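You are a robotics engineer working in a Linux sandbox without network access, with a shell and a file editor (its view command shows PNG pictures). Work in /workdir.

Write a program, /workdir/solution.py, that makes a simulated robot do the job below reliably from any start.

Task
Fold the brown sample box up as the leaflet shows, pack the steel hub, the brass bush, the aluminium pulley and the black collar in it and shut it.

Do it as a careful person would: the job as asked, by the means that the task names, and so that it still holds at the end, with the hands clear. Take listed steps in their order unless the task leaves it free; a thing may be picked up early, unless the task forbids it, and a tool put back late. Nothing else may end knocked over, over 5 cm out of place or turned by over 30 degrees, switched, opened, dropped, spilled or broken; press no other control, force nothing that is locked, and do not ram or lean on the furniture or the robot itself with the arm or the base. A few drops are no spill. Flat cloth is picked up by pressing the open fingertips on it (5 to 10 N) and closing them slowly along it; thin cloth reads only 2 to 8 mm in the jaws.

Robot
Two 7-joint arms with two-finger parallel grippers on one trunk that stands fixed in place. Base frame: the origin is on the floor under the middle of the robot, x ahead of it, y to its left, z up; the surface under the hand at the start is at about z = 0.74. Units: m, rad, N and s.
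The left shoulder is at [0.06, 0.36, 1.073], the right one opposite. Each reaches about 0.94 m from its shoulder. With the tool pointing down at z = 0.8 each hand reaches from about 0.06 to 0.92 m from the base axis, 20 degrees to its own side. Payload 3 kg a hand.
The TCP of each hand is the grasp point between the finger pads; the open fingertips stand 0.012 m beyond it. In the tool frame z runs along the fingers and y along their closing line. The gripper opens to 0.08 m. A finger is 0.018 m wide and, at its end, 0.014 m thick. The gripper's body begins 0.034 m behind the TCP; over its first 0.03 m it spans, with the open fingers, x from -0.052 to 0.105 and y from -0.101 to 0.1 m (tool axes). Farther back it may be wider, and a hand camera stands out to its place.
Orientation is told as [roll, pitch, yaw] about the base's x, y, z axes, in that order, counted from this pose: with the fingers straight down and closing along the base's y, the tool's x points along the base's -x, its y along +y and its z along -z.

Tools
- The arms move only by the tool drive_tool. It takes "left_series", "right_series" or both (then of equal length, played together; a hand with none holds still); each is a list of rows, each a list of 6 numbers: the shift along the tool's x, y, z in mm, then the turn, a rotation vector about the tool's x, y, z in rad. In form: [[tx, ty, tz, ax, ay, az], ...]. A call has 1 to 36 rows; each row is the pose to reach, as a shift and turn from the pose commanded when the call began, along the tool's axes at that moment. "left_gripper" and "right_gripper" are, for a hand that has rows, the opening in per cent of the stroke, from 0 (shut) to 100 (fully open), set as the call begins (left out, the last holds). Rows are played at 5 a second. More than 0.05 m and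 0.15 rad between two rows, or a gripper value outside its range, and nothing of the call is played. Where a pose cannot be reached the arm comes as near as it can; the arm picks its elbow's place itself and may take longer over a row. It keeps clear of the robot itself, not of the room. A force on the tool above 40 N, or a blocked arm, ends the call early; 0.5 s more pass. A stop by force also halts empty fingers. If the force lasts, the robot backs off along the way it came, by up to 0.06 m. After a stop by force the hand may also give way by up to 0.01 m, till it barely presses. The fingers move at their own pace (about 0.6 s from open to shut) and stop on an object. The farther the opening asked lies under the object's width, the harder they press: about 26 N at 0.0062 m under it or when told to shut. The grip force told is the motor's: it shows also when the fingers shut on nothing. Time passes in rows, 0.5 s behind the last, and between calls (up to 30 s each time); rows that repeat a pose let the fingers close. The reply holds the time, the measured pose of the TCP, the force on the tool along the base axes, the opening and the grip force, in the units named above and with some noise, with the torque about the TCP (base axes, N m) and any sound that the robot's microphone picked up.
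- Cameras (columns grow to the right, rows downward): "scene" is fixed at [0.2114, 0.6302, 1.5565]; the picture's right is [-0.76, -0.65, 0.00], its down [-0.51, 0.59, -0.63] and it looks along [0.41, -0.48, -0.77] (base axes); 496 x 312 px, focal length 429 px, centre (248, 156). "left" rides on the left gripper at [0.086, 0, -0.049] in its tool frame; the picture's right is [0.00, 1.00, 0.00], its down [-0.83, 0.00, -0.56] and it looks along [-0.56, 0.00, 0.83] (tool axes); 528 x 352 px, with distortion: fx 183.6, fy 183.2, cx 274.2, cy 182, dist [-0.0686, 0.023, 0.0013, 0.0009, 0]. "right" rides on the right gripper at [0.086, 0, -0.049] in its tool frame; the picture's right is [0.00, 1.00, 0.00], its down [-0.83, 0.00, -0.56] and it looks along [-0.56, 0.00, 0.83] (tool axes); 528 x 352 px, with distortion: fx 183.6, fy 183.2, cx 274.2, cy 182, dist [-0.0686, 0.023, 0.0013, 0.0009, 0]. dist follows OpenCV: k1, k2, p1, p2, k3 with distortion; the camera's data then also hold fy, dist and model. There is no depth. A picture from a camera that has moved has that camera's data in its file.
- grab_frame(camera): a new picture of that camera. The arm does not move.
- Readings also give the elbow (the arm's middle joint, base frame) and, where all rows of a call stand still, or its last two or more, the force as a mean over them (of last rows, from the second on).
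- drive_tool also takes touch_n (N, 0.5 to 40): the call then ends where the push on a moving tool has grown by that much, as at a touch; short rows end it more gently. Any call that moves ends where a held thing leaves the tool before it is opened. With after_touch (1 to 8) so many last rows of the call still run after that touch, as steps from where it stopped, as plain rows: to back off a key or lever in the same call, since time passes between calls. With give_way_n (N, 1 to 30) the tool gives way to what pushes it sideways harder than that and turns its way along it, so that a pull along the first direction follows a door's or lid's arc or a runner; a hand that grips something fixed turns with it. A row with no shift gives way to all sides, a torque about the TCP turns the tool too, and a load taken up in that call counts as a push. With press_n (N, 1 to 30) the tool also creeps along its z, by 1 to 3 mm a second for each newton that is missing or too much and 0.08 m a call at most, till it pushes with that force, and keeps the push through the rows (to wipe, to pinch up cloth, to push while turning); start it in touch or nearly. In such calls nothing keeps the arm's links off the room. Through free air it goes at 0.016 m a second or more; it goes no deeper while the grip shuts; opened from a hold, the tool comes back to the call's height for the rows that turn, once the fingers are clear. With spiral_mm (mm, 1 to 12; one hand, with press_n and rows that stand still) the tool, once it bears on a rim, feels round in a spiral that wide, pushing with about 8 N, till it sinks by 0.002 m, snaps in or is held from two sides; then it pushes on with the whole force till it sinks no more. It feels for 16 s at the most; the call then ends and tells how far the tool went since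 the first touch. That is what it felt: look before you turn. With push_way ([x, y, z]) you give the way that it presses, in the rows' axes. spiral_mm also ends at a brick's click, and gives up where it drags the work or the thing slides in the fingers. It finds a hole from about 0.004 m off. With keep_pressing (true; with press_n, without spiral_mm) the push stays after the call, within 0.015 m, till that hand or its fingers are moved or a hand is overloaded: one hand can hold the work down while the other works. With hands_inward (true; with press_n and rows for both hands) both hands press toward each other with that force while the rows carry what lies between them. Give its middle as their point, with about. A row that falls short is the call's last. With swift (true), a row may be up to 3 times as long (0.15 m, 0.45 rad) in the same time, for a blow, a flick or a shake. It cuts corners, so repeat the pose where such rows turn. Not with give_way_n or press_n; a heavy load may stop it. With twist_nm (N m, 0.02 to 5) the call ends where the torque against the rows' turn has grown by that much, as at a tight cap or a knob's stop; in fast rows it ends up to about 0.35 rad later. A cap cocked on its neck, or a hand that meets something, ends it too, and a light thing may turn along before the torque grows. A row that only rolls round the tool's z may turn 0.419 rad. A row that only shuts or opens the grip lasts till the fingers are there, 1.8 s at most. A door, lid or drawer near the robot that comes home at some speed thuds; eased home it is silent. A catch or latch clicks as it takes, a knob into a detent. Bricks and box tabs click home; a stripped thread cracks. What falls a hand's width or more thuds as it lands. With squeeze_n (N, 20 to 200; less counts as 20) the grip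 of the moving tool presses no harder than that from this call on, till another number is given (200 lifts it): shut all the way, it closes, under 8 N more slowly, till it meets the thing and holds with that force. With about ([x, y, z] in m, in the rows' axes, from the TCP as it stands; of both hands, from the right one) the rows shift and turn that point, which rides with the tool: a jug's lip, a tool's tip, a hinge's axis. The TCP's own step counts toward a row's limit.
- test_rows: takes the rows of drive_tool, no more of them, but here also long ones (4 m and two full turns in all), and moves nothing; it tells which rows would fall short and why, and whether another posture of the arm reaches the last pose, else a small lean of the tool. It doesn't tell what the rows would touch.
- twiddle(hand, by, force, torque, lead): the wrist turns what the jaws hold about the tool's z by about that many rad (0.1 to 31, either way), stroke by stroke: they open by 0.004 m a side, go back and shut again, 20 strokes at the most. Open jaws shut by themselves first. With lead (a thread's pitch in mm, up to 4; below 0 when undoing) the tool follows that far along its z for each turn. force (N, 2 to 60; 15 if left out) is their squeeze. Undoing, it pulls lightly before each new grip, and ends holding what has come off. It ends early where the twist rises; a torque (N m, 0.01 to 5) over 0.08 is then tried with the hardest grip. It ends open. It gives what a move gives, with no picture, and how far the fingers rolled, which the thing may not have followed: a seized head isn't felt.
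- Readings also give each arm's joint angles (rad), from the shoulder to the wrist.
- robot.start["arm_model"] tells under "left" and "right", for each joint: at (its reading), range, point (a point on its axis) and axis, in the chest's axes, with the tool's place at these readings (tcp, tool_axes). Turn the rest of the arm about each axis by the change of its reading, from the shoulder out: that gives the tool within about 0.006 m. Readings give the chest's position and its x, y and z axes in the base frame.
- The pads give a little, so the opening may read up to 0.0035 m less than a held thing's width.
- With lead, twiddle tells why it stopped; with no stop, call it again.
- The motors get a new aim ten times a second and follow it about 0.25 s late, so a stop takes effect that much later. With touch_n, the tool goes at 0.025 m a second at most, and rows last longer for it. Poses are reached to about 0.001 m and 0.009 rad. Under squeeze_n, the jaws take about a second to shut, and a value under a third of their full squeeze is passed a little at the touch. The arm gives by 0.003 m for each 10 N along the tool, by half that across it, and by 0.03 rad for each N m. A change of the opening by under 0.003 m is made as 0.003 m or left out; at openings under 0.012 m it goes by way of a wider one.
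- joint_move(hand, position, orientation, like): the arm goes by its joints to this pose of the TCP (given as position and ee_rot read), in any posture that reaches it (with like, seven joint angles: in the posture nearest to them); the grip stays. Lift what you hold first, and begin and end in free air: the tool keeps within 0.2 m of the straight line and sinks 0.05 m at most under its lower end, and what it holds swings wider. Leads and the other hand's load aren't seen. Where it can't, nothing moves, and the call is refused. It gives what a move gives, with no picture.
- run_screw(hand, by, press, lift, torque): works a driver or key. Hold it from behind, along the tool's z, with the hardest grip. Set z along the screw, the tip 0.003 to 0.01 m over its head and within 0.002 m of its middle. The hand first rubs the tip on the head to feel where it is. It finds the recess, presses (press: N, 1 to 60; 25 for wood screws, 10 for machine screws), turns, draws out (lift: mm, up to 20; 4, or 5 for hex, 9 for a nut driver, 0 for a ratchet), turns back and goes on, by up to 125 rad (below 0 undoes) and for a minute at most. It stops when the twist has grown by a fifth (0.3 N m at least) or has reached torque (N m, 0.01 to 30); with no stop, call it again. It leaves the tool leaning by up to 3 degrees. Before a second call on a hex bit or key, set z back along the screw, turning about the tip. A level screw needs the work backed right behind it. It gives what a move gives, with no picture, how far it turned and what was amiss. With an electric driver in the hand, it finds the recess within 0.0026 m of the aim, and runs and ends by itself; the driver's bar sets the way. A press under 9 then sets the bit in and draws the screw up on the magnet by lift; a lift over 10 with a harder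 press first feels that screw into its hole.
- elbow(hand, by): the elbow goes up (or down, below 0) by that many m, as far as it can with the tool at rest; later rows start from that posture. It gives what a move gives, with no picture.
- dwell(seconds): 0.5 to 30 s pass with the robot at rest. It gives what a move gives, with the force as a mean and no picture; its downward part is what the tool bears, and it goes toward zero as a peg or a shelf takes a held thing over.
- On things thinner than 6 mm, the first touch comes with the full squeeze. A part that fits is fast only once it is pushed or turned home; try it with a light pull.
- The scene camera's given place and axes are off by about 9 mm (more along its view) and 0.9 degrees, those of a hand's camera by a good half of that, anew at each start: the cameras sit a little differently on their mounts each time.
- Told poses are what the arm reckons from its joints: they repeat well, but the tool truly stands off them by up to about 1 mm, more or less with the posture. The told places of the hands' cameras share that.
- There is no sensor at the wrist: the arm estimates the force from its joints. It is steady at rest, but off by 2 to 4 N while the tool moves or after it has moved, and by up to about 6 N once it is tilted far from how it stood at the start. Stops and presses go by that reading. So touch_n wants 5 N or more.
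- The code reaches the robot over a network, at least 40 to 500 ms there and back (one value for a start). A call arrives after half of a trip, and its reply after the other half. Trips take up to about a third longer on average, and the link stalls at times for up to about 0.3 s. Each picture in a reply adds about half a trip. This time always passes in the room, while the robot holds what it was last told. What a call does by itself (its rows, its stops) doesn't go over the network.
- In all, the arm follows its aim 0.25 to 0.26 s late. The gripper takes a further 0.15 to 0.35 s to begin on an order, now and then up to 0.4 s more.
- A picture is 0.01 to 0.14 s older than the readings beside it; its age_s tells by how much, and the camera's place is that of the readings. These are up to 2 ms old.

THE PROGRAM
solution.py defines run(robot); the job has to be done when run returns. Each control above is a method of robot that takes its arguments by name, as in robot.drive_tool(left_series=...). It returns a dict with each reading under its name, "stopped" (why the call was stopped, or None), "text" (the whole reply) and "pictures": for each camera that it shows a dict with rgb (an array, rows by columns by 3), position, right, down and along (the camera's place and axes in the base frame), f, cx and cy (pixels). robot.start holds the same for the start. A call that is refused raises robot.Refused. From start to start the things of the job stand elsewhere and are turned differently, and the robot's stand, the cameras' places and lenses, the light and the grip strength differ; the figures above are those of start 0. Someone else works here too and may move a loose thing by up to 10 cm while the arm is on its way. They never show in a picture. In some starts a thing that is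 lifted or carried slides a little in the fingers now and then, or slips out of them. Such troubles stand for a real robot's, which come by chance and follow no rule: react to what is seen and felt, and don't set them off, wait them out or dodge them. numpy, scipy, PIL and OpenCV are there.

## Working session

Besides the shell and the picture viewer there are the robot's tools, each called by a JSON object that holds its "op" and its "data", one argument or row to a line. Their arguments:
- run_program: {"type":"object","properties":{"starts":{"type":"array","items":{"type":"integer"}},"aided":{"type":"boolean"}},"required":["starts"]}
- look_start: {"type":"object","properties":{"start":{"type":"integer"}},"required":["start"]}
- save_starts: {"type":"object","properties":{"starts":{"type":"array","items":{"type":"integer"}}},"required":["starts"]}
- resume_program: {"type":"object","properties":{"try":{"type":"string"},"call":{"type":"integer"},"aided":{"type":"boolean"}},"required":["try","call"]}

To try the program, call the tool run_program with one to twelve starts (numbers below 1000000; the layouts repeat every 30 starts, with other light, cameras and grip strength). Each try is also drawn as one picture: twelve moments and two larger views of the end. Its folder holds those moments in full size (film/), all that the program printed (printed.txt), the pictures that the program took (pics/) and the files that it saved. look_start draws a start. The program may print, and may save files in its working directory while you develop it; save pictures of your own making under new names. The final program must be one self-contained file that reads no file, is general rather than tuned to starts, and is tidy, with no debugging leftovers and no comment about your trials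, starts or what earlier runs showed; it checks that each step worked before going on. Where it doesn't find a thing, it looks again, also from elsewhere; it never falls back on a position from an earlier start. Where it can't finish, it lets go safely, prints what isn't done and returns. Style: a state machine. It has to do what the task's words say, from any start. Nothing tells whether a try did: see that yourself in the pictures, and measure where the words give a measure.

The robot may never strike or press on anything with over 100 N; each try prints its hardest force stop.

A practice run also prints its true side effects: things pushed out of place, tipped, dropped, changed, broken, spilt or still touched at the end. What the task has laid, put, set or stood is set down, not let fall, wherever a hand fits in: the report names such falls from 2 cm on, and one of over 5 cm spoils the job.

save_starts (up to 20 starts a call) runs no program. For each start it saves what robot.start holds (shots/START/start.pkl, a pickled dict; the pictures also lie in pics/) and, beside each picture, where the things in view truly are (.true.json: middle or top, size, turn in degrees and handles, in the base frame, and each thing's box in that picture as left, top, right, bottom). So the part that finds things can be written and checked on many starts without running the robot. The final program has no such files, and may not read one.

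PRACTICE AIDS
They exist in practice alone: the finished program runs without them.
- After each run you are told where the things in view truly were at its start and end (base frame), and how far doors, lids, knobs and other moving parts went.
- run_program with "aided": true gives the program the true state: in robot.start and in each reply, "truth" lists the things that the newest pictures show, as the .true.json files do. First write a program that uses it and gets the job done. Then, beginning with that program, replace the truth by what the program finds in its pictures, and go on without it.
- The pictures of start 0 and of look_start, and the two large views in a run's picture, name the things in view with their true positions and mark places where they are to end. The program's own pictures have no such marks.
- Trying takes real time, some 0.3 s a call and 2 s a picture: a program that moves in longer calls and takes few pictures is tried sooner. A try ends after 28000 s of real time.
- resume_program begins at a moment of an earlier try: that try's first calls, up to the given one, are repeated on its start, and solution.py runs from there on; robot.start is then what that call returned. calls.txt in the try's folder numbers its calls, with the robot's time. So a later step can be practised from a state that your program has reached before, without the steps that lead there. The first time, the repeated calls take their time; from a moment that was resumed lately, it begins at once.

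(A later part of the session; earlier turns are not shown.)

```bash
cd /workdir && cat steps.py
```

```text
from lib import *
PARTS={'steel hub':24,'brass bush':16,'aluminium pulley':24,'black collar':20}
def parts(b):
    b.pic('right'); b.r=b.robot.dwell(seconds=0.5)
    return {n:np.array(thing(b.r,n)['centre'][:2])*1000 for n in PARTS if thing(b.r,n)}
def freeaz(P,name,p):
    best=None
    for az in range(180,360,15):
        d=np.array([-sn(az),cs(az)]); c=min([99]+[np.linalg.norm(p+s*d*k-q)-PARTS[n]-12 for n,q in P.items() if n!=name for s in(1,-1) for k in (30,47)])
        if best is None or min(c,15)>best[0]: best=(min(c,15),az)
    return best[1]
def park(b,name,xy):
    P=parts(b); p=P[name]; az=freeaz(P,name,p)
    b.go(right=tip(W0,ori(az),[*p,60]),right_gripper=100)
    P=parts(b); p=P[name]; az=freeaz(P,name,p)
    b.go(right=tip(W0,ori(az),[*p,35])); b.go(right=tip(W0,ori(az),[*p,4]),step=0.005)
    b.go(right=b.cmd['right'],right_gripper=0,squeeze_n=25,hold=5); print(name,b.r['right_width'])
    b.go(right=[tip(W0,ori(az),[*p,35]),tip(W0,ori(270),[*xy,35])]); b.go(right=tip(W0,ori(270),[*xy,7]),step=0.005)
    b.go(right=tip(W0,ori(270),[*xy,4]),step=0.001)
    b.go(right=b.cmd['right'],right_gripper=75,hold=2); b.go(right=tip(W0,ori(270),[*xy,150]))
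def drag(b,G):
    F=truebox(b.r)
    def P(F,z): return tip(F,ori(270),[0,-100,z])
    b.go(left=[P(F,60),P(F,10),P(F,6)],left_gripper=100); b.go(left=P(F,2),step=0.001)
    b.go(left=P(F,-1),step=0.002)
    b.go(left=[P(interp(F,G,t),-1) for t in np.linspace(0,1,13)[1:]],step=0.02); lg(b,'drag')
    b.go(left=[P(G,4),P(G,60)])
def look(b):
    b.pic('left'); b.r=b.robot.dwell(seconds=0.5)
def turn(b,**goal):
    """go to poses in the air, turning about the vertical the way joint 7 allows"""
    W={}
    for h,G in goal.items():
        A=b.cmd[h]; dead=88 if h=='right' else -71
        az=lambda M: (np.degrees(np.arctan2(-M[0,1],M[1,1]))+180-dead)%360 if 0 else (np.degrees(np.arctan2(M[0,1],-M[1,1]))-dead)%360
        a0,a1=az(A),az(G); d=a1-a0
        G0=T(rot('z',-d)@G[:3,:3],G[:3,3]); W[h]=[]
        for t in (1/3,2/3,1):
            M=interp(A,G0,t); M[:3,:3]=rot('z',d*t)@M[:3,:3]; W[h].append(M)
    b.air(**W)
def force(b,h): return b.F[:3,:3].T@b.r[h+'_contact_force']
def lift_side(b,s,top=36,N=12,lean=1):
    F=b.F=truebox2(b.r); w,h=('left','right') if s<0 else ('right','left')
    az=180 if s<0 else 0
    def W(e,z,lean): return tip(F,ori(az,-s*lean),[s*e,s*15,z],(-9,0,12))
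    def Hd(z): return tip(F,ori(s*90,0,s*17),[-s*30,s*30,z],(9,0,12))
    turn(b,**{h:Hd(100),w:W(170,100,0)})
    b.go(**{w:[W(139,20,lean),W(139,8,lean),W(139,4,lean),W(139,3,lean)],h:[Hd(25),Hd(12),Hd(7),Hd(6)]},**{w+'_gripper':100,h+'_gripper':70})
    b.go(**{w:W(139,-0.5,lean),h:Hd(2)},step=0.0007); b.go(**{h:Hd(-6)},step=0.002); lg(b,'down')
    e=132; b.go(**{w:W(e,-0.5,lean)},step=0.001)
    for i in range(5):
        n=s*force(b,w)[0]
        if n>N-1: break
        e-=min(4,(N-n)/1.3); b.go(**{w:W(e,-0.5,lean)},step=0.001)
    lg(b,f'in {e:.1f}')
    def arc(t): return W(e+48.5*(cs(t)-1)+1.5*sn(t), 48.5*sn(t)+1.5*(1-cs(t))-0.5,lean-t/10)
    t0=0
    for t in (4,8,14,20,28,top):
        b.go(**{w:[arc(a) for a in np.linspace(t0,t,4)[1:]]}); lg(b,f'arc {t}'); t0=t
    b.go(**{w:[W(140,30,0),W(160,60,0)]},step=0.01); b.go(**{h:[Hd(5),Hd(60)]}); lg(b,'rest')
def lift_side(b,s,top=38,N=9):
    F=b.F=truebox2(b.r); w,h=('left','right') if s<0 else ('right','left'); k='Ls' if s<0 else 'Rs'
    E=F@T(rot('z',0 if s>0 else 180))
    def W(e,z,yaw=0,roll=0,lean=2): return tip(E,rot('z',yaw)@rot('x',roll)@ori(0,-lean),[e,15,z],(-9,0,12))
    def Hd(z): return tip(F,ori(s*90,0,s*17),[-s*30,s*30,z],(9,0,12))
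    def st(): return f"N{s*force(b,w)[0]:.0f} {ang(b.r,k)} | "
    turn(b,**{h:Hd(100),w:W(170,100,3)})
    b.go(**{w:[W(142,20,3),W(142,8,3),W(142,4,3),W(142,3,3)],h:[Hd(25),Hd(12),Hd(7),Hd(6)]},**{w+'_gripper':100,h+'_gripper':70})
    b.go(**{w:W(142,-0.5,3),h:Hd(2)},step=0.0007); b.go(**{h:Hd(-7)},step=0.002); lg(b,'down')
    e=132; b.go(**{w:W(e,-0.5,3)},step=0.0015)
    for i in range(5):
        n=s*force(b,w)[0]
        if n>N-1: break
        e-=min(4,(N-n)); b.go(**{w:W(e,-0.5,3)},step=0.001)
    o=f'in {e:.1f} '+st()
    b.go(**{w:W(e,1.7,3,2.7)},step=0.001,astep=0.01); o+=st()
    b.go(**{w:W(e,1.7,-3,2.7)},astep=0.02); o+=st()
    def arc(t): return W(e-1+48.5*(cs(t)-1)+1.5*sn(t), 48.5*sn(t)-0.5,-3,2.7)
    t0=2.7
    for t in (8,14,20,28,top):
        b.go(**{w:[arc(a) for a in np.linspace(t0,t,5)[1:]]}); o+=st(); t0=t
    print(o)
    b.go(**{w:[W(142,25,-3,2.7),W(160,60)]},step=0.01); b.go(**{h:[Hd(5),Hd(60)]}); lg(b,'rest')
def lift_side(b,s,top=38,N=9,lean=2,up=4):
    F=b.F=truebox2(b.r); w,h=('left','right') if s<0 else ('right','left'); k='Ls' if s<0 else 'Rs'
    def Hd(z): return tip(F,ori(s*90,0,s*17),[-s*30,s*30,z],(9,0,12))
    E=F@T(rot('z',0 if s>0 else 180))
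    def W(e1,z1,e2,z2):
        R=rot('z',np.degrees((e2-e1)/100))@rot('x',np.degrees((z1-z2)/100))@ori(0,-lean)
        return tip(E,R,[(e1+e2)/2,15,(z1+z2)/2],(-9,0,12))
    def at(): return (np.linalg.inv(E)@meas(b.r,w)@[-.009,0,.012,1])[:3]*1000
    def st():
        p=at(); return f"{p[0]:.1f},{p[2]:.1f} N{s*force(b,w)[0]:.0f} {ang(b.r,k)} | "
    turn(b,**{h:Hd(100),w:W(170,100,170,100)})
    b.air(**{w:W(139,20,143,20),h:Hd(25)},**{w+'_gripper':100,h+'_gripper':70})
    b.go(**{h:[Hd(12),Hd(7),Hd(6)],w:[W(139,10,143,11),W(139,5,143,6),W(139,4,143,5)]})
    z0=-0.3-(at()[2]-4.5)+0.7
    b.go(**{h:Hd(2),w:W(139,z0,143,z0+1)},step=0.0006); b.go(**{h:Hd(-7)},step=0.002)
    o=st(); e=131; b.go(**{w:W(e,z0,e+4,z0+1)},step=0.0006)
    for i in range(4):
        n=s*force(b,w)[0]
        if n>N-1: break
        e-=min(3,(N-n)/1.2); b.go(**{w:W(e,z0,e+4,z0+1)},step=0.0006)
    o+=st()
    b.go(**{w:W(e,z0+up,e+4,z0)},step=0.0006)
    b.go(**{w:[W(e,z0+up,e,z0),W(e+4,z0+up,e,z0)]},step=0.0005); o+=st()
    def arc(t):
        x=e+48.5*(cs(t)-1)+1.5*sn(t); z=48.5*(sn(t)-sn(3.5)); return W(x+4,z0+up+z,x,z0+z)
    b.go(**{w:[arc(t) for t in np.linspace(3.5,top,20)]}); o+=st()
    print(o)
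    b.go(**{w:[W(142,25,142,25),W(160,60,160,60)]},step=0.01); b.go(**{h:[Hd(5),Hd(60)]}); lg(b,'rest')
def angs(b): return ' '.join(f"{k}{ang(b.r,k)}" for k in 'Ls Rs Lf Rf Lb Rb F Top In B Lid Lw Rw Fl'.split() if ang(b.r,k) is not None and abs(ang(b.r,k))>0.9)
def sides(b,top=140,wait=20):
    F=b.F=truebox2(b.r)
    def P(e,z,lean):
        return dict(left=tip(F,ori(180,lean),[-e,0,z],(-9,0,12)),right=tip(F,ori(0,-lean),[e,0,z],(-9,0,12)))
    def PP(l):
        ps=[P(*a) for a in l]; return {h:[p[h] for p in ps] for h in ('left','right')}
    turn(b,**P(150,80,0)); b.air(**P(142,30,0))
    def arc(t,sq): return (86.5+48.5*cs(t)+1.5*sn(t)-sq, max(3,48.5*sn(t)-10),0)
    def over(t,r=33): return (86.5+r*cs(t)+1.5*sn(t)-2,1.5+r*sn(t)-1.5*cs(t)-max(0,t-90)/30,-min(20,max(0,(t-90)/2)))
    b.go(**PP([(142,3,0),arc(14,-3)]),step=0.005)
    b.go(**PP([arc(14,3)]+[arc(t,4) for t in np.linspace(17,60,5)]),step=0.001)
    b.go(**PP([over(t) for t in range(90,top+1,10)]),step=0.002); b.r=b.robot.dwell(seconds=wait); print('over',angs(b))
    b.go(**PP([over(t) for t in range(top,89,-10)]+[(110,32,0),(120,80,0)]),step=0.005); print('rest',angs(b))
def hold(b,h,F,az,x,y,depth=7):
    def Hd(z): return tip(F,ori(az),[x,y,z])
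    b.air(**{h:Hd(20),h+'_gripper':100}); b.go(**{h:[Hd(10),Hd(6)]}); b.go(**{h:Hd(2)},step=0.0007); b.go(**{h:Hd(3-depth-2)},step=0.002)
    return Hd
def ears(b,sy,top=145,wait=10):
    F=b.F=truebox2(b.r); w,h=('right','left') if sy<0 else ('left','right'); az=-90 if sy<0 else 90
    def W(sx,t,z=12,gap=0,r=40):
        u=np.array([-sx*sn(t),sy*cs(t)]); n=np.array([sx*cs(t),sy*sn(t)])
        c=np.array([sx*88,sy*73.2])+r*u+n*(1.5+gap+14*abs(n[0])+9*abs(n[1]))
        return tip(F,ori(az),[*c,z])
    turn(b,**{h:tip(F,ori(-az),[0,(160 if sy<0 else -115),80]),w:W(1,-8,80,10)})
    Hd=hold(b,h,F,-az,0,160 if sy<0 else -115); lg(b,'hold')
    for sx in (1,-1):
        b.air(**{w:[W(sx,-8,65,10)],w+'_gripper':0}); b.go(**{w:W(sx,-8,12,10)},step=0.01)
        b.go(**{w:[W(sx,t) for t in np.linspace(-8,top,32)]}); print('over',angs(b),force(b,w).round()); b.r=b.robot.dwell(seconds=wait)
        b.go(**{w:[W(sx,t) for t in np.linspace(top,65,10)]+[W(sx,65,65)]},step=0.015)
    b.go(**{h:[Hd(5),Hd(80)]}); print('rest',angs(b))
def look(b,c='scene'):
    b.pic(c); b.r=b.robot.dwell(seconds=0.5); b.F=truebox2(b.r)
def ears(b,sy,top=148,wait=10):
    F=b.F=truebox2(b.r); w,h=('right','left') if sy<0 else ('left','right'); az=-90 if sy<0 else 90
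    def W(sx,t,z=12,gap=0,r=40):
        u=np.array([-sx*sn(t),sy*cs(t)]); n=np.array([sx*cs(t),sy*sn(t)]); l=np.interp(t,[40,90],[14,2])
        c=np.array([sx*87.5,sy*73.2])+r*u+n*(1.5+gap)
        return tip(F,ori(np.degrees(np.arctan2(n[1],n[0])),*(l*n)),[*c,z+l*0.16],(-9,0,12))
    turn(b,**{h:tip(F,ori(-az),[0,(160 if sy<0 else -115),80]),w:W(1,0,80,12)})
    Hd=hold(b,h,F,-az,0,160 if sy<0 else -115); lg(b,'hold')
    for sx in (1,-1):
        turn(b,**{w:W(sx,0,65,12)}); b.go(**{w:W(sx,0,11,12),w+'_gripper':0},step=0.01)
        o=''
        for a,c in ((0,top),):
            b.go(**{w:[W(sx,t,11) for t in np.linspace(a,c,34)]},step=0.004); o+=f"{angs(b)} {force(b,w).round()} | "
            if b.r['stopped']: print(o); raise SystemExit
        print(o); b.r=b.robot.dwell(seconds=wait)
        b.go(**{w:[W(sx,t,11) for t in np.linspace(top,70,10)]+[W(sx,70,65)]},step=0.015)
    b.go(**{h:[Hd(5),Hd(80)]}); print('rest',angs(b))
def walk(b,w,E,hinge,L,top,N=9,lean=2,up=4,v=0,k='F'):
    def W(e1,z1,e2,z2):
        R=rot('z',np.degrees((e2-e1)/100))@rot('x',np.degrees((z1-z2)/100))@ori(0,-lean)
        return tip(E,R,[(e1+e2)/2,v,(z1+z2)/2],(-9,0,12))
    def at(): return (np.linalg.inv(E)@meas(b.r,w)@[-.009,0,.012,1])[:3]*1000
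    def n(): return E[:3,0]@b.r[w+'_contact_force']
    def st():
        p=at(); return f"{p[0]:.1f},{p[2]:.1f} N{n():.0f} {ang(b.r,k)} | "
    e=hinge+L+4
    turn(b,**{w:W(e+10,70,e+14,70)}); b.air(**{w:W(e,20,e+4,21),w+'_gripper':100})
    b.go(**{w:[W(e,10,e+4,11),W(e,5,e+4,6),W(e,4,e+4,5)]})
    z0=0.4-(at()[2]-4.5); n0=n()
    b.go(**{w:W(e,z0,e+4,z0+1)},step=0.0006)
    o=st(); e-=7; b.go(**{w:W(e,z0,e+4,z0+1)},step=0.0006)
    for i in range(4):
        if n()>N-1: break
        e-=min(3,(N-n())/1.2); b.go(**{w:W(e,z0,e+4,z0+1)},step=0.0006)
    o+=st()
    b.go(**{w:W(e,z0+up,e+4,z0)},step=0.0006)
    b.go(**{w:[W(e,z0+up,e,z0),W(e+4,z0+up,e,z0)]},step=0.0005); o+=st()
    t0=np.degrees(3/L)
    def arc(t):
        x=e+L*(cs(t)-1)+1.5*sn(t); z=L*(sn(t)-sn(t0)); return W(x+4,z0+up+z,x,z0+z)
    b.go(**{w:[arc(t) for t in np.linspace(t0,top,20)]},step=0.003); o+=st()
    print(o,angs(b))
    return W
def chain(f,t,i,r,off=1.5):
    """(outward distance, height) of the point r along the inner wall, on its outer face"""
    d=lambda a: np.array([cs(a),sn(a)])
    return np.array([76.6,1.5])+48*d(f)+6.7*d(f+t)+r*d(f+t+i)+off*d(f+t+i-90)
def walk(b,w,E,e0,N=9,lean=2,up=4,v=0,k='F',grip=100):
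    span=grip*0.8+20
    def W(e1,z1,e2,z2,lean=lean):
        R=rot('z',np.degrees((e2-e1)/span))@rot('x',np.degrees((z1-z2)/span))@ori(0,-lean)
        return tip(E,R,[(e1+e2)/2,v,(z1+z2)/2],(-9,0,12))
    def at(): return (np.linalg.inv(E)@meas(b.r,w)@[-.009,0,.012,1])[:3]*1000
    def n(): return E[:3,0]@b.r[w+'_contact_force']
    def st():
        p=at(); return f"{p[0]:.1f},{p[2]:.1f} N{n():.0f} {ang(b.r,k)} | "
    e=e0+4
    turn(b,**{w:W(e+10,70,e+14,70)}); b.air(**{w:W(e,20,e+4,21),w+'_gripper':grip})
    b.go(**{w:[W(e,10,e+4,11),W(e,5,e+4,6),W(e,4,e+4,5)]})
    z0=0.4-(at()[2]-4.5); n0=n()
    b.go(**{w:W(e,z0,e+4,z0+1)},step=0.0006)
    o=st(); e-=7; b.go(**{w:W(e,z0,e+4,z0+1)},step=0.0006)
    for i in range(4):
        if n()>N-1: break
        e-=min(3,(N-n())/1.2); b.go(**{w:W(e,z0,e+4,z0+1)},step=0.0006)
    o+=st()
    b.go(**{w:W(e,z0+up,e+4,z0)},step=0.0006)
    b.go(**{w:[W(e,z0+up,e,z0),W(e+4,z0+up,e,z0)]},step=0.0005); o+=st()
    print(o)
    return W,e-e0,z0
def front_up(b):
    F=b.F
    W,de,z0=walk(b,'right',F@T(rot('z',-90)),179,N=7)
    def edge(f):
        p=chain(f,.46*f,.46*f,47.7); k=max(0,1-f/25)*4; return W(p[0]+de+k,z0+max(0,p[1]-4)+k,p[0]+de,z0+max(0,p[1]-4))
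    def face(f,t,r,lean):
        p=chain(f,t,t,r); return W(*p,*p,-lean)
    b.go(right=[edge(f) for f in np.linspace(1.5,32,16)],step=0.003); lg(b,'a')
    b.go(right=[face(45,20,32,0)],step=0.003); lg(b,'b')
    b.go(right=[face(58,21,32,3),face(70,22,33,8),face(80,23,33,12),face(90,25,34,15)],step=0.003); lg(b,'d')
    b.go(right=[face(91,36,34,15)],step=0.003); lg(b,'e'); b.r=b.robot.dwell(seconds=12)
    b.go(right=[face(90,25,34,15),face(70,22,33,8),face(45,15,33,0),face(35,10,33,0)],step=0.01); lg(b,'rest')
    b.go(right=W(170,120,170,120))
def roll(b):
    F=b.F; az=0
    def S(oA,z,w): return tip(F,ori(az,-4),[0,-(oA+w/2),z])
    def face(f,t,i,r=36,w=48):
        p=chain(f,t,i,r); a=f+t+i; return S(p[0]+7+7*sn(a)*abs(sn(a)),p[1]+7*abs(sn(a)*cs(a)),w)
    p=chain(50,33,1,34)
    turn(b,left=tip(F,ori(90),[0,160,80]),right=S(p[0]+34,120,48))
    Hd=hold(b,'left',F,90,0,160)
    b.air(right=S(p[0]+30,p[1],48),right_gripper=60)
    b.go(right=[face(52,33,2),face(62,40,3),face(75,50,8),face(88,58,12)],step=0.004); lg(b,'a')
    b.go(right=[face(90,65,13),face(90,75,15)],step=0.002); lg(b,'b')
    b.go(right=[S(40,45,48)],step=0.002); lg(b,'c')
    b.go(right=[S(40,38,48)],step=0.002); lg(b,'d')
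    b.go(right=[S(42,38,36)],right_gripper=45,step=0.002,hold=2); lg(b,'e')
    b.go(right=[S(42,22,36)],step=0.002); lg(b,'f')
    for w in (28,20,14,9):
        b.go(right=[S(78.1-w,20,w)],right_gripper=w/0.8,step=0.002,hold=2); lg(b,f"w{w} {b.r['right_width']} {b.r['right_finger_force']}")
    b.go(right=[S(68.5,20,9.6)],right_gripper=0,hold=3); lg(b,f"shut {b.r['right_width']} {b.r['right_finger_force']}")
    b.go(right=[S(68.5,20,9.6)],right_gripper=50,hold=3); b.go(right=S(68.5,100,9.6),left=[Hd(80)]); lg(b,'rest')
def carry(b,G,az=0):
    F=b.F
    P=lambda F,z: tip(F,ori(az),[0,-73.3,z])
    turn(b,right=P(F,70)); b.go(right=P(F,25),right_gripper=50,step=0.01)
    b.go(right=P(F,25),right_gripper=0,squeeze_n=30,hold=4)
    b.go(right=[P(interp(F,G,t),26.5) for t in np.linspace(0,1,13)]+[P(G,25)],step=0.02)
    b.go(right=P(G,25),right_gripper=50,hold=2); b.go(right=P(G,90)); lg(b,'carried')
def wing(b,s):
    F=b.F; w,h=('left','right') if s<0 else ('right','left')
    def Hd(z): return tip(F,ori(s*90,0,s*15),[-s*25,210,z],(9,0,12))
    E=F@T(rot('z',0 if s>0 else 180),[0,.203,0])
    turn(b,**{h:Hd(100),w:tip(E,ori(0),[170,0,100])})
    b.air(**{h:Hd(25),h+'_gripper':70})
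    b.go(**{h:[Hd(12),Hd(7),Hd(6)]}); b.go(**{h:Hd(2)},step=0.0007); b.go(**{h:Hd(-7)},step=0.002)
    W,de,z0=walk(b,w,E,121,k='Lw' if s<0 else 'Rw',grip=60)
    def arc(t):
        x=82.2+de+38.8*cs(t)+1.5*sn(t); z=38.8*(sn(t)-sn(4.4)); return W(x+3,z0+3+z,x,z0+z)
    b.go(**{w:[arc(t) for t in np.linspace(4.4,48,20)]}); print(angs(b))
    b.go(**{w:[W(128,25,128,25),W(150,70,150,70)]},step=0.01); b.go(**{h:[Hd(5),Hd(70)]}); lg(b,'rest')
< truncated lines 266-475 >
...h],step=0.008); print(path[-1],angs(b),force(b,'left').round(),force(b,'right').round())
    b.r=b.robot.dwell(seconds=wait)
    b.go(left=[at(90,13),at(75,5),at(60,0),at(45,0),at(30,0)],step=0.015); b.go(left=RC(E,290,220))
    b.go(right=P(F,22),right_gripper=50,hold=2); b.go(right=P(F,120)); look(b); lg(b,'raised')
def pack(b):
    F=b.F
    for name,xy in (('steel hub',(-30,-28)),('aluminium pulley',(30,24)),('black collar',(36,-30)),('brass bush',(-36,24))):
        turn(b,right=tip(W0,ori(180),[600,-280,200])); b.pic('right'); b.r=b.robot.dwell(seconds=0.5)
        p=np.array(thing(b.r,name)['centre'][:2])*1000; az=split(tip(F,ori(-90),[0,0,0]))[0]
        turn(b,right=tip(W0,ori(az),[*p,100])); b.go(right=tip(W0,ori(az),[*p,35]),right_gripper=(2*PARTS[name]+16)/.8); b.go(right=tip(W0,ori(az),[*p,5]),step=0.005)
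        g=lambda t: print(name,t,b.r['right_width'],b.r['right_finger_force'],b.r['right_position'],thing(b.r,name)['centre'])
        b.go(right=b.cmd['right'],right_gripper=0,squeeze_n=40,hold=5); g('shut')
        b.go(right=tip(W0,ori(az),[*p,16]),step=0.003); g('16')
        b.go(right=tip(W0,ori(az),[*p,90]),step=0.02); g('90'); b.air(right=tip(F,ori(-90),[*xy,90])); f1=b.robot.dwell(seconds=1)['right_mean force']
        b.go(right=tip(F,ori(-90),[*xy,14]),step=0.005); b.go(right=tip(F,ori(-90),[*xy,7.5]),step=0.0007); lg(b,name)
        b.go(right=b.cmd['right'],right_gripper=(2*PARTS[name]+5)/.8,hold=3); b.go(right=tip(F,ori(-90),[*xy,90]),step=0.01); print(f1,b.robot.dwell(seconds=1)['right_mean force'])
    b.go(right=tip(F,ori(-90),[60,-200,150])); look(b); lg(b,'packed')
def shut(b):
    F=b.F=truebox2(b.r); E=F@T(rot('z',90))
    def at(B,L,s=115,off=1.5): return RC(E,*lidpt(B,L,s,off),np.interp(L,[50,85],[20,0]))
    b.air(left=at(40,0))
    for path in ([(55,5),(70,15),(90,25)],[(90,45)],[(90,60)],[(90,70)],[(90,78)],[(90,85)],[(90,90)],[(90,91.5)]):
        b.go(left=[at(*p) for p in path],step=0.004); lg(b,str(path[-1]))
    b.r=b.robot.dwell(seconds=5); lg(b,'held')
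    b.go(left=at(90,90,115,8),step=0.001); lg(b,'up8')
    b.go(left=at(90,90,115,150),step=0.01); look(b); lg(b,'free')
    b.r=b.robot.dwell(seconds=20); print(angs(b))
def shut(b):
    F=b.F=truebox2(b.r); E=F@T(rot('z',90))
    P=lambda F,z,y=-73.3: tip(F,ori(0),[0,y,z])
    def at(B,L,s=115,off=1.5): return RC(E,*lidpt(B,L,s,off),np.interp(L,[50,85],[20,0]))
    turn(b,right=P(F,70)); b.go(right=P(F,25),right_gripper=50,step=0.01)
    b.go(right=P(F,25),right_gripper=0,squeeze_n=50,hold=4)
    b.air(left=RC(E,290,100)); b.air(left=at(28,0))
    b.go(left=[at(*p) for p in [(35,3),(50,10),(65,12),(75,12)]],step=0.006); lg(b,'up')
    b.go(right=P(F,25),right_gripper=50,hold=3); lg(b,'open')
    b.go(right=[P(F,58),P(F,60,-200)],step=0.02); lg(b,'away')
    for path in ([(90,12,113)],[(90,25,112)],[(90,45,108)],[(90,60,108)],[(90,70,108)],[(90,78,108)],[(90,85,108)],[(90,90,108)],[(90,91.5,108)]):
        b.go(left=[at(*p) for p in path],step=0.004); lg(b,str(path[-1]))
    b.r=b.robot.dwell(seconds=10); lg(b,'held')
    b.go(left=at(90,90,108,8),step=0.001); lg(b,'up8')
    b.go(left=at(90,90,108,150),step=0.01); look(b); lg(b,'free')
    b.r=b.robot.dwell(seconds=20); print(angs(b))
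def pack(b,names):
    F=b.F
    for name,xy,p in (('steel hub',(-30,-28),0),('aluminium pulley',(30,24),0),('black collar',(36,-30),(399,-329)),('brass bush',(-36,24),(619,-329))):
        if name not in names: continue
        az=split(tip(F,ori(-90),[0,0,0]))[0]
        turn(b,right=tip(W0,ori(az),[*p,100])); b.go(right=tip(W0,ori(az),[*p,35]),right_gripper=(2*PARTS[name]+16)/.8); b.go(right=tip(W0,ori(az),[*p,5]),step=0.005)
        b.go(right=b.cmd['right'],right_gripper=0,squeeze_n=40,hold=5)
        b.go(right=tip(W0,ori(az),[*p,16]),step=0.003)
        b.go(right=tip(W0,ori(az),[*p,90]),step=0.02); b.air(right=tip(F,ori(-90),[*xy,90]))
        b.go(right=tip(F,ori(-90),[*xy,14]),step=0.005); b.go(right=tip(F,ori(-90),[*xy,7.5]),step=0.0007)
        b.go(right=b.cmd['right'],right_gripper=(2*PARTS[name]+5)/.8,hold=3); b.go(right=tip(F,ori(-90),[*xy,90]),step=0.01)
    look(b); lg(b,'packed')
def wings(b,top=160,wait=10):
    F=b.F=truebox2(b.r)
    def P(e,z,lean):
        return dict(left=tip(F,ori(180,lean),[-e,207,z],(-9,0,12)),right=tip(F,ori(0,-lean),[e,207,z],(-9,0,12)))
    def PP(l):
        ps=[P(*a) for a in l]; return {h:[p[h] for p in ps] for h in ('left','right')}
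    turn(b,**P(140,80,0)); b.air(**P(128,30,0),left_gripper=40,right_gripper=40)
    def arc(t,sq): return (82.2+38.8*cs(t)+1.5*sn(t)-sq, max(3,38.8*sn(t)-10),0)
    def over(t,r=28): return (82.2+r*cs(t)+1.5*sn(t)-2,1.5+r*sn(t)-1.5*cs(t)-max(0,t-90)/30,-min(20,max(0,(t-90)/2)))
    b.go(**PP([(128,3,0),arc(18,-3)]),step=0.005)
    b.go(**PP([arc(18,3)]+[arc(t,4) for t in np.linspace(21,60,5)]),step=0.001)
    b.go(**PP([over(t) for t in np.linspace(80,top,7)]),step=0.002); lg(b,'over')
    b.r=b.robot.dwell(seconds=wait)
    b.go(**PP([over(t) for t in np.linspace(top,80,6)]+[(118,32,0),(125,80,0)]),step=0.005); print('rest',angs(b))
def flap(b,top=170,wait=10):
    F=b.F=truebox2(b.r); E=F@T(rot('z',90)); w='left'
    def Hd(z): return tip(F,ori(-90),[0,170,z])
    turn(b,right=Hd(100),left=tip(E,ori(0),[340,0,100]))
    press(b,'right',Hd)
    lift(b,w,E,267.7,38.8,'Fl',grip=70)
    def over(t,r=28): return RC(E,267.7+r*cs(t)+1.5*sn(t)-2,1.5+r*sn(t)-1.5*cs(t)-max(0,t-90)/30,min(20,max(0,(t-90)/2)))
    def arc(t,sq): return RC(E,267.7+38.8*cs(t)+1.5*sn(t)-sq, max(3,38.8*sn(t)-10),0)
    b.air(left=RC(E,315,20,0)); b.go(left=[RC(E,315,3,0),arc(18,-3)],step=0.005)
    b.go(left=[arc(18,3)]+[arc(t,4) for t in np.linspace(21,60,5)],step=0.001)
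    b.go(left=[over(t) for t in np.linspace(80,top,8)],step=0.002); lg(b,'over')
    b.r=b.robot.dwell(seconds=wait)
    b.go(left=[over(t) for t in np.linspace(top,80,6)]+[RC(E,305,32,0),RC(E,315,90,0)],step=0.005)
    b.go(right=[Hd(5),Hd(90)]); lg(b,'rest')
def pack(b,names):
    F=b.F
    for name,xy,p in (('steel hub',(-30,-28),(699,-328)),('aluminium pulley',(30,24),(549,-250)),('black collar',(36,-30),(399,-329)),('brass bush',(-36,24),(619,-329))):
        if name not in names: continue
        az=split(tip(F,ori(-90),[0,0,0]))[0]
        turn(b,right=tip(W0,ori(az),[*p,100])); b.go(right=tip(W0,ori(az),[*p,35]),right_gripper=(2*PARTS[name]+16)/.8); b.go(right=tip(W0,ori(az),[*p,5]),step=0.005)
        b.go(right=b.cmd['right'],right_gripper=0,squeeze_n=40,hold=5)
        b.go(right=tip(W0,ori(az),[*p,16]),step=0.003)
        b.go(right=tip(W0,ori(az),[*p,90]),step=0.02); b.air(right=tip(F,ori(-90),[*xy,90])); print(name,b.r['right_width'])
        b.go(right=tip(F,ori(-90),[*xy,14]),step=0.005); b.go(right=tip(F,ori(-90),[*xy,7.5]),step=0.0007)
        b.go(right=b.cmd['right'],right_gripper=(2*PARTS[name]+5)/.8,hold=3); b.go(right=tip(F,ori(-90),[*xy,90]),step=0.01)
    look(b); lg(b,'packed')
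def shut(b):
    F=b.F=truebox2(b.r); E=F@T(rot('z',90))
    P=lambda F,z,y=-73.3: tip(F,ori(0),[0,y,z])
    def at(B,L,s=115,off=1.5): return RC(E@T(p=[0,.03,0]),*lidpt(B,L,s,off),20)
    def G(y,z): return tip(F,ori(-90,0,-18),[30,y,z],(-9,0,12))
    turn(b,right=P(F,70)); b.go(right=P(F,25),right_gripper=50,step=0.01)
    b.go(right=P(F,25),right_gripper=0,squeeze_n=50,hold=4)
    b.air(left=RC(E,290,100)); b.air(left=at(28,0))
    b.go(left=[at(*p) for p in [(35,3),(50,10),(65,12),(75,12)]],step=0.006); lg(b,'up')
    b.go(right=P(F,25),right_gripper=50,hold=3)
    b.go(right=[P(F,58),P(F,60,-190)],step=0.02); turn(b,right=G(-120,70)); b.go(right=G(-90,70),right_gripper=0)
    for path in ([(90,12,113),(90,25,110),(90,45,90)],[(90,55,85)],[(90,66,80)]):
        b.go(left=[at(*p) for p in path],step=0.003); lg(b,str(path[-1]))
    b.go(right=G(-66,70),step=0.002); lg(b,'guide')
    b.go(left=at(90,72,80),right=G(-65,57),step=0.002); lg(b,'72')
    b.go(left=at(90,80,80),step=0.001); lg(b,'80')
    b.go(right=G(-120,70),step=0.005)
    b.go(left=at(90,90,80),step=0.001); lg(b,'90')
    for d in (-2,-5,-8):
        b.go(left=at(90,90,80,d),step=0.0006); lg(b,d)
    b.r=b.robot.dwell(seconds=10)
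    b.go(left=at(90,90,80,8),step=0.001); lg(b,'up8')
    b.go(left=at(90,90,80,150),step=0.01); look(b); lg(b,'free')
def LP(E,B,L,s,off=1.5):
    p=lidpt(B,L,s,off); a=B+L
    # finger corner that touches: upper (camera side) until the lid passes the tip face, then lower
    return RW(E,*p,off=9 if a<140 else -9)
def raise_lid(b,top=12,wait=10):
    F=b.F=truebox2(b.r); E=F@T(rot('z',90))
    P=lambda F,z: tip(F,ori(0),[0,-73.3,z])
    tilt=lambda a: F@T(p=[0,-.078,0])@T(rot('x',a))@T(p=[0,.078,0])
    turn(b,right=P(F,70),left=RW(E,320,80)); b.air(left=RW(E,310,30),left_gripper=0)
    b.go(right=P(F,22),right_gripper=50,step=0.01)
    b.go(right=P(F,22),right_gripper=0,squeeze_n=50,hold=4)
    b.go(right=P(tilt(10),23),astep=0.02); lg(b,'tilt')
    b.go(left=[RW(E,290,17),RW(E,254,17)],step=0.005); lg(b,'under')
    b.go(right=P(F,22),left=RW(E,254,19),astep=0.02); lg(b,'down')
    at=lambda B,L,s=126: LP(E,B,L,s)
    for path in ([(3,5),(10,9),(20,12),(35,13)],[(50,13),(65,13),(80,12)],[(90,top)]):
        b.go(left=[at(*p) for p in path],step=0.008); print(path[-1],angs(b),force(b,'left').round(),force(b,'right').round())
    b.r=b.robot.dwell(seconds=wait)
    b.go(left=[at(75,5),at(60,0),at(45,0),at(28,0)],step=0.015); b.go(left=[RW(E,320,110),RW(E,320,200)])
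    b.go(right=P(F,22),right_gripper=50,hold=2); b.go(right=P(F,120)); look(b); lg(b,'raised')
def flappt(B,L,f,d,off=1.5):
    u=lambda a: np.array([cs(a),sn(a)])
    return lidpt(B,L,143,0)+d*u(B+L+f)+off*u(B+L+f-90)
def shut(b):
    F=b.F=truebox2(b.r); E=F@T(rot('z',90))
    P=lambda F,z,y=-73.3: tip(F,ori(0),[0,y,z])
    at=lambda B,L,s=115,off=1.5: LP(E,B,L,s,off)
    def G(y,z,l=18): return tip(F,ori(-90,0,-l),[0,y,z],(-9,0,12))
    turn(b,right=P(F,70)); b.go(right=P(F,25),right_gripper=50,step=0.01)
    b.go(right=P(F,25),right_gripper=0,squeeze_n=50,hold=4)
    b.air(left=RW(E,320,100)); b.air(left=at(26,0))
    b.go(left=[at(*p) for p in [(35,3),(50,10),(65,12),(75,12)]],step=0.006); lg(b,'up')
    b.go(right=P(F,25),right_gripper=50,hold=3)
    b.go(right=[P(F,58),P(F,60,-190)],step=0.02); turn(b,right=G(-140,70)); b.go(right=G(-130,110),right_gripper=0)
    for path in ([(90,12,112),(90,25,105),(90,40,90),(90,50,75)],[(90,60,60)]):
        b.go(left=[at(*p) for p in path],step=0.003); lg(b,str(path[-1]))
    f0=ang(b.r,'Fl')
    b.go(right=G(*flappt(90,60,f0,25,14)),step=0.01)
    b.go(right=G(*flappt(90,60,f0,25)),step=0.002); lg(b,'touch')
    for L,f in ((61,75),(63,90),(66,101),(72,103),(77,103)):
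        b.go(left=at(90,L,60,-0.5),right=G(*flappt(90,L,f,25)),step=0.001); lg(b,f'{L} {f}')
def shut2(b):
    F=b.F=truebox2(b.r); E=F@T(rot('z',90))
    at=lambda B,L,s=115,off=1.5: LP(E,B,L,s,off)
    def G(y,z,l=18): return tip(F,ori(-90,0,-l),[0,y,z],(-9,0,12))
    b.go(right=G(-95,60),step=0.003); lg(b,'off')
    b.go(right=[G(-95,105),G(-45,105),G(-45,85)],step=0.01)
    b.go(right=G(-45,52),left=at(90,90,60,1.5),step=0.001); lg(b,'down')
    b.go(right=G(-45,44),left=at(90,90,60,20),step=0.0007); lg(b,'press')
    b.r=b.robot.dwell(seconds=10)
    b.go(right=G(-45,60),step=0.001); lg(b,'up')
    b.go(right=G(-100,150),left=RW(E,100,150),step=0.02); look(b); lg(b,'free')
    b.r=b.robot.dwell(seconds=30); print(angs(b))
def shut(b):
    F=b.F=truebox2(b.r); E=F@T(rot('z',90))
    at=lambda B,L,s=115,off=1.5: LP(E,B,L,s,off)
    def G(y,z,l=18,c=-9): return tip(F,ori(-90,0,-l),[0,y,z],(c,0,12))
    turn(b,right=G(-74,80,c=9)); b.go(right=G(-74,56,c=9),right_gripper=70,step=0.005)
    b.go(right=G(-74,45,c=9),step=0.0007); lg(b,'hold')
    b.air(left=RW(E,320,100)); b.air(left=at(26,0))
    b.go(left=[at(*p) for p in [(35,3),(50,10),(65,12),(80,12),(90,14,112),(90,28,105)]],step=0.005); lg(b,'up')
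    b.go(right=[G(-74,56,c=9),G(-150,70,c=9)],step=0.005);  b.go(right=G(-130,110),right_gripper=0); lg(b,'away')
    for path in ([(90,40,90),(90,50,75)],[(90,60,60)]):
        b.go(left=[at(*p) for p in path],step=0.003); lg(b,str(path[-1]))
    if ang(b.r,'Lid')<50: raise SystemExit
    f0=ang(b.r,'Fl')
    b.go(right=G(*flappt(90,60,f0,25,14)),step=0.01)
    b.go(right=G(*flappt(90,60,f0,25)),step=0.002); lg(b,'touch')
    for L,f in ((61,75),(63,90),(66,101),(72,103),(77,103)):
        b.go(left=at(90,L,60,-0.5),right=G(*flappt(90,L,f,25)),step=0.001); lg(b,f'{L} {f}')
def servo(b,n=2,step=0.001,**goal):
    """reach goals in contact: add the measured give to the command"""
    off=getattr(b,'off',{})
    for i in range(n):
        b.go(**{h:T(G[:3,:3],G[:3,3]+off.get(h,0)) for h,G in goal.items()},step=step)
        for h,G in goal.items():
            e=b.cmd[h][:3,3]-meas(b.r,h)[:3,3]; off[h]=e*min(1,0.008/max(np.linalg.norm(e),1e-9))
    b.off=off
def shut(b):
    F=b.F=truebox2(b.r); w=60
    def fork(B,L,s,gap=0):
        n=np.array([0,sn(B+L),-cs(B+L)]); R=ori(180,0,40); p=np.array([0,*lidpt(B,L,s)])+n*(gap+7*abs(n@R[:,1]))
        return tip(F,R,p,(0,-w/2-7,12))
    def astride(L,gap=0):
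        A=np.array([78.3,38]); ss=np.linspace(30,70,400); P=np.array([lidpt(90,L,s,1.5+gap) for s in ss])
        Bp=P[np.argmin(abs(np.linalg.norm(P-A,axis=1)-w))]; t=np.degrees(np.arctan2(Bp[1]-A[1],A[0]-Bp[0]))
        return tip(F,ori(180,0,t),[0,*(A+Bp)/2])
    def G(y,z,l=18,c=-9): return tip(F,ori(-90,0,-l),[0,y,z],(c,0,12))
    turn(b,right=G(-74,80,c=9)); b.go(right=G(-74,56,c=9),right_gripper=70,step=0.005)
    b.go(right=G(-74,45,c=9),step=0.0007); lg(b,'hold')
    turn(b,left=fork(40,0,200,60)); b.air(left=fork(38,0,126,15),left_gripper=w/.8)
    b.go(left=[fork(*p) for p in [(40,3,126),(50,10,126),(65,12,126),(80,12,126),(90,14,124),(90,32,115)]],step=0.005); lg(b,'up')
    b.go(right=[G(-74,56,c=9),G(-150,70,c=9)],step=0.005);  b.go(right=G(-130,110),right_gripper=0); lg(b,'away')
    b.go(left=[fork(90,42,100),fork(90,52,80),fork(90,59,66)],step=0.003); servo(b,left=astride(60)); lg(b,'astride')
    if ang(b.r,'Lid')<50: raise SystemExit
    f0=ang(b.r,'Fl'); d=27
    b.go(right=G(*flappt(90,60,f0,d,16)),step=0.01)
    b.go(right=G(*flappt(90,60,f0,d)),step=0.002); lg(b,'touch')
    for L,f in ((61,80),(63,95),(67,102),(72,103),(77,103)):
        servo(b,left=astride(L),right=G(*flappt(90,L,f,d))); lg(b,f'{L} {f}')
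    if ang(b.r,'Fl')<90: raise SystemExit
    b.go(right=G(-95,62),step=0.002); lg(b,'off')
    servo(b,left=astride(84)); lg(b,'84')
    b.go(right=[G(-95,85),G(-45,85),G(-45,70)],step=0.01)
    b.go(right=G(-45,52),left=astride(90),step=0.001); lg(b,'down')
    b.go(right=G(-45,49),left=tip(F,ori(180,0,12),[0,60,90]),step=0.001); lg(b,'press')
    b.r=b.robot.dwell(seconds=10)
    b.go(right=G(-45,64),step=0.001); lg(b,'up')
    b.go(right=G(-100,150),left=tip(F,ori(180),[0,120,150]),step=0.02); look(b); lg(b,'free')
    b.r=b.robot.dwell(seconds=30); print(angs(b))
```

```bash
cd /workdir && sed -n 262,380p steps.py
```

```text
    def arc(t):
        x=82.2+de+38.8*cs(t)+1.5*sn(t); z=38.8*(sn(t)-sn(4.4)); return W(x+3,z0+3+z,x,z0+z)
    b.go(**{w:[arc(t) for t in np.linspace(4.4,48,20)]}); print(angs(b))
    b.go(**{w:[W(128,25,128,25),W(150,70,150,70)]},step=0.01); b.go(**{h:[Hd(5),Hd(70)]}); lg(b,'rest')
def wings(b,top=150,wait=10):
    F=b.F
    def P(e,z,lean):
        return dict(left=tip(F,ori(180,lean),[-e,203,z],(-9,0,12)),right=tip(F,ori(0,-lean),[e,203,z],(-9,0,12)))
    def PP(l):
        ps=[P(*a) for a in l]; return {h:[p[h] for p in ps] for h in ('left','right')}
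    turn(b,**P(140,80,0)); b.air(**P(128,30,0),left_gripper=50,right_gripper=50)
    def arc(t,sq): return (82.2+38.8*cs(t)+1.5*sn(t)-sq, max(3,38.8*sn(t)-10),0)
    def over(t,r=27): return (82.2+r*cs(t)+1.5*sn(t)-2,1.5+r*sn(t)-1.5*cs(t)-max(0,t-90)/30,-min(20,max(0,(t-90)/2)))
    b.go(**PP([(128,3,0),arc(18,-3)]),step=0.005)
    b.go(**PP([arc(18,3)]+[arc(t,4) for t in np.linspace(21,60,5)]),step=0.001); print(angs(b))
    b.go(**PP([over(t) for t in range(90,top+1,10)]),step=0.002); lg(b,'over')
    return PP,over
def lift(b,w,E,hinge,L,k,grip=100,N=12,up=5,top=48,lean=2):
    span=grip*0.8+24
    def W(e1,z1,e2,z2):
        R=rot('z',np.degrees((e2-e1)/span))@rot('x',np.degrees((z1-z2)/span))@ori(0,-lean)
        return tip(E,R,[(e1+e2)/2,0,(z1+z2)/2],(-9,0,12))
    def fing(y): return (np.linalg.inv(E)@meas(b.r,w)@[-.009,y,.012,1])[:3]*1000
    def n(): return E[:3,0]@b.r[w+'_contact_force']
    def st(): return f"{fing(-span/2000)[2]:.1f}/{fing(span/2000)[2]:.1f} N{n():.0f} {ang(b.r,k)} | "
    e0=hinge+L
    for t in range(3):
        e=e0+4
        b.air(**{w:W(e,20,e+3,20),w+'_gripper':grip})
        b.go(**{w:[W(e,8,e+3,8),W(e,4,e+3,4.5)]},step=0.005)
        z0=-0.5; b.go(**{w:W(e,z0,e+3,z0+1)},step=0.0006); o=st()
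        e-=8; b.go(**{w:W(e,z0,e+3,z0+1)},step=0.0006)
        for i in range(4):
            if n()>N-1: break
            e-=min(3,(N-n())/1.2); b.go(**{w:W(e,z0,e+3,z0+1)},step=0.0006)
        o+=st()
        b.go(**{w:W(e,z0+up,e+3,z0)},step=0.0006); o+=st()
        b.go(**{w:[W(e,z0+up,e,z0),W(e+3,z0+up,e,z0)]},step=0.0005); o+=st()
        t0=np.degrees(3/L)
        def arc(t):
            x=e+L*(cs(t)-1)+1.5*sn(t); z=L*(sn(t)-sn(t0)); return W(x+3,z0+up+z,x,z0+z)
        for a,c in ((t0,15),(15,30),(30,top)):
            b.go(**{w:[arc(t) for t in np.linspace(a,c,9)]},step=0.003); o+=st()
        print(k,o); ok=ang(b.r,k)>30
        b.go(**{w:[W(e0+8,25,e0+8,25)]},step=0.01)
        if ok: break
    b.go(**{w:W(e0+30,70,e0+30,70)})
def press(b,h,Hd):
    b.air(**{h:Hd(25),h+'_gripper':70})
    b.go(**{h:[Hd(12),Hd(7),Hd(6)]}); b.go(**{h:Hd(2)},step=0.0007); b.go(**{h:Hd(-8)},step=0.002)
def RW(E,x,z,lam=40,off=9): return tip(E,ori(180,lam),[x,0,z],(off,0,12))
def prebend(b,top=45):
    F=b.F=truebox2(b.r); E=F@T(rot('z',90))
    P=lambda F,z: tip(F,ori(0),[0,-73.3,z])
    tilt=lambda a: F@T(p=[0,-.078,0])@T(rot('x',a))@T(p=[0,.078,0])
    turn(b,right=P(F,70),left=RW(E,330,80)); b.air(left=RW(E,325,30),left_gripper=0)
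    b.go(right=P(F,22),right_gripper=50,step=0.01)
    b.go(right=P(F,22),right_gripper=0,squeeze_n=50,hold=4); lg(b,'pinch')
    b.go(right=P(tilt(8),23),astep=0.02); lg(b,'tilt'); print([ (t['name'][17:],t['centre']) for t in b.r['truth'] if 'flap' in t['name']])
    b.go(left=[RW(E,320,15),RW(E,290,15)],step=0.005); lg(b,'under')
    b.go(right=P(F,22),astep=0.02); lg(b,'down')
    def arc(t,r=218): return RW(E,76.6+r*cs(t)+1.5*sn(t),1.5+r*sn(t)-1.5*cs(t))
    for a,c in ((5,20),(20,35),(35,top)):
        b.go(left=[arc(t) for t in np.linspace(a,c,8)],step=0.01); lg(b,f'arc{c}'); print(angs(b))
    b.r=b.robot.dwell(seconds=3)
    b.go(left=[arc(t) for t in np.linspace(top,6,12)]+[RW(E,330,25),RW(E,340,100)],step=0.02); print(angs(b))
    b.go(right=P(F,22),right_gripper=50,hold=2); b.go(right=P(F,120)); lg(b,'done')
def rampfold(b,w,h,E,hinge,Hd,k,top=165,wait=10):
    def inner(t,r=30): return RW(E,hinge+r*cs(t)+1.5*sn(t),1.5+r*sn(t)-1.5*cs(t))
    def outer(t,r=30): return RW(E,hinge+r*cs(t)+1.5*sn(t),1.5+r*sn(t)-1.5*cs(t),off=-9)
    turn(b,**{h:Hd(100),w:RW(E,hinge+60,100)})
    b.air(**{w:RW(E,hinge+50,30),w+'_gripper':0,h:Hd(60),h+'_gripper':70})
    b.go(**{w:[RW(E,hinge+48,15),RW(E,hinge+28,15)]},step=0.005); lg(b,'under')
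    b.go(**{h:Hd(7)},step=0.004); b.go(**{h:Hd(2)},step=0.0007); b.go(**{h:Hd(-8)},step=0.002); lg(b,'down'); print(angs(b))
    for a,c in ((50,90),(90,136)):
        b.go(**{w:[inner(t) for t in np.linspace(a,c,10)]},step=0.003); lg(b,f'{c}'); print(ang(b.r,k))
    if top>140:
        b.go(**{w:[outer(138)]},step=0.003)
        for t in range(145,top+1,10):
            b.go(**{w:[outer(t)]},step=0.002); print(t,ang(b.r,k),force(b,w).round())
            if abs(force(b,w)[2])>16: break
    b.r=b.robot.dwell(seconds=wait)
    b.go(**{w:[outer(140),inner(136)]+[inner(t) for t in np.linspace(130,80,6)]+[RW(E,hinge+40,100)]},step=0.01)
    b.go(**{h:[Hd(5),Hd(100)]},step=0.02); lg(b,'rest'); print(angs(b))
def wings2(b,top=165,ss=(-1,1)):
    for s in ss:
        F=b.F=truebox2(b.r); w,h=('left','right') if s<0 else ('right','left'); k='Lw' if s<0 else 'Rw'
        def Hd(z): return tip(F,ori(s*90),[-s*42,208,z])
        rampfold(b,w,h,F@T(rot('z',0 if s>0 else 180))@T(p=[0,s*.2095,0]),82.2,Hd,k,top)
def flap2(b,top=165):
    F=b.F=truebox2(b.r)
    def Hd(z): return tip(F,ori(-90),[0,165,z])
    rampfold(b,'left','right',F@T(rot('z',90)),267.7,Hd,'Fl',top)
def split(M):
    up=-M[:3,2]; a=np.degrees(np.arccos(np.clip(up[2],-1,1))); l=up[:2]/max(np.linalg.norm(up[:2]),1e-9)*a
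    x=(rot([-l[1],l[0],0],-a) if np.linalg.norm(l)>1e-4 else np.eye(3))@M[:3,0]
    return np.degrees(np.arctan2(x[1],x[0])),l
def turn(b,**goal):
    W={}
    for h,G in goal.items():
        A=b.cmd[h]; dead=88 if h=='right' else -71
        (a0,l0),(a1,l1)=split(A),split(G); a0=(a0-dead)%360; a1=(a1-dead)%360
        W[h]=[T(ori(dead+a0+(a1-a0)*t,*(l0+(l1-l0)*t)),A[:3,3]*(1-t)+G[:3,3]*t) for t in np.linspace(0,1,7)[1:]]
    b.air(**W)
def RC(E,x,z,lam=20): return tip(E,ori(0,lam),[x,0,z],(-9,0,12))
def rampfold(b,w,h,E,hinge,Hd,k,top=55,wait=2):
    def inner(t,r=28): return RC(E,hinge+r*cs(t)+1.5*sn(t),1.5+r*sn(t)-1.5*cs(t))
    def edge(t,z): return RC(E,hinge+38.8*cs(t)+1.5*sn(t)-(38.8*sn(t)-z)*0.364-1,z)
    turn(b,**{h:Hd(100),w:RC(E,hinge+60,100)})
    b.air(**{w:RC(E,hinge+50,30),w+'_gripper':0,h:Hd(60),h+'_gripper':70})
    b.go(**{w:[RC(E,hinge+46,9),RC(E,hinge+33,9)]},step=0.004); lg(b,'under')
    b.go(**{h:Hd(7)},step=0.004); b.go(**{h:Hd(2)},step=0.0007); b.go(**{h:Hd(-8)},step=0.002); lg(b,'down'); print(ang(b.r,k))
    b.go(**{w:[edge(30,11),edge(42,16),edge(55,21)]},step=0.002); lg(b,'55'); print(ang(b.r,k))
    if top>60:
        b.go(**{w:[inner(t) for t in np.linspace(75,140,10)]},step=0.003); print(140,ang(b.r,k),force(b,w).round())
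        for t in range(150,top+1,10):
            b.go(**{w:[inner(t)]},step=0.002); print(t,ang(b.r,k),force(b,w).round())
            if abs(force(b,w)[2])>16: break
    b.r=b.robot.dwell(seconds=wait)
```

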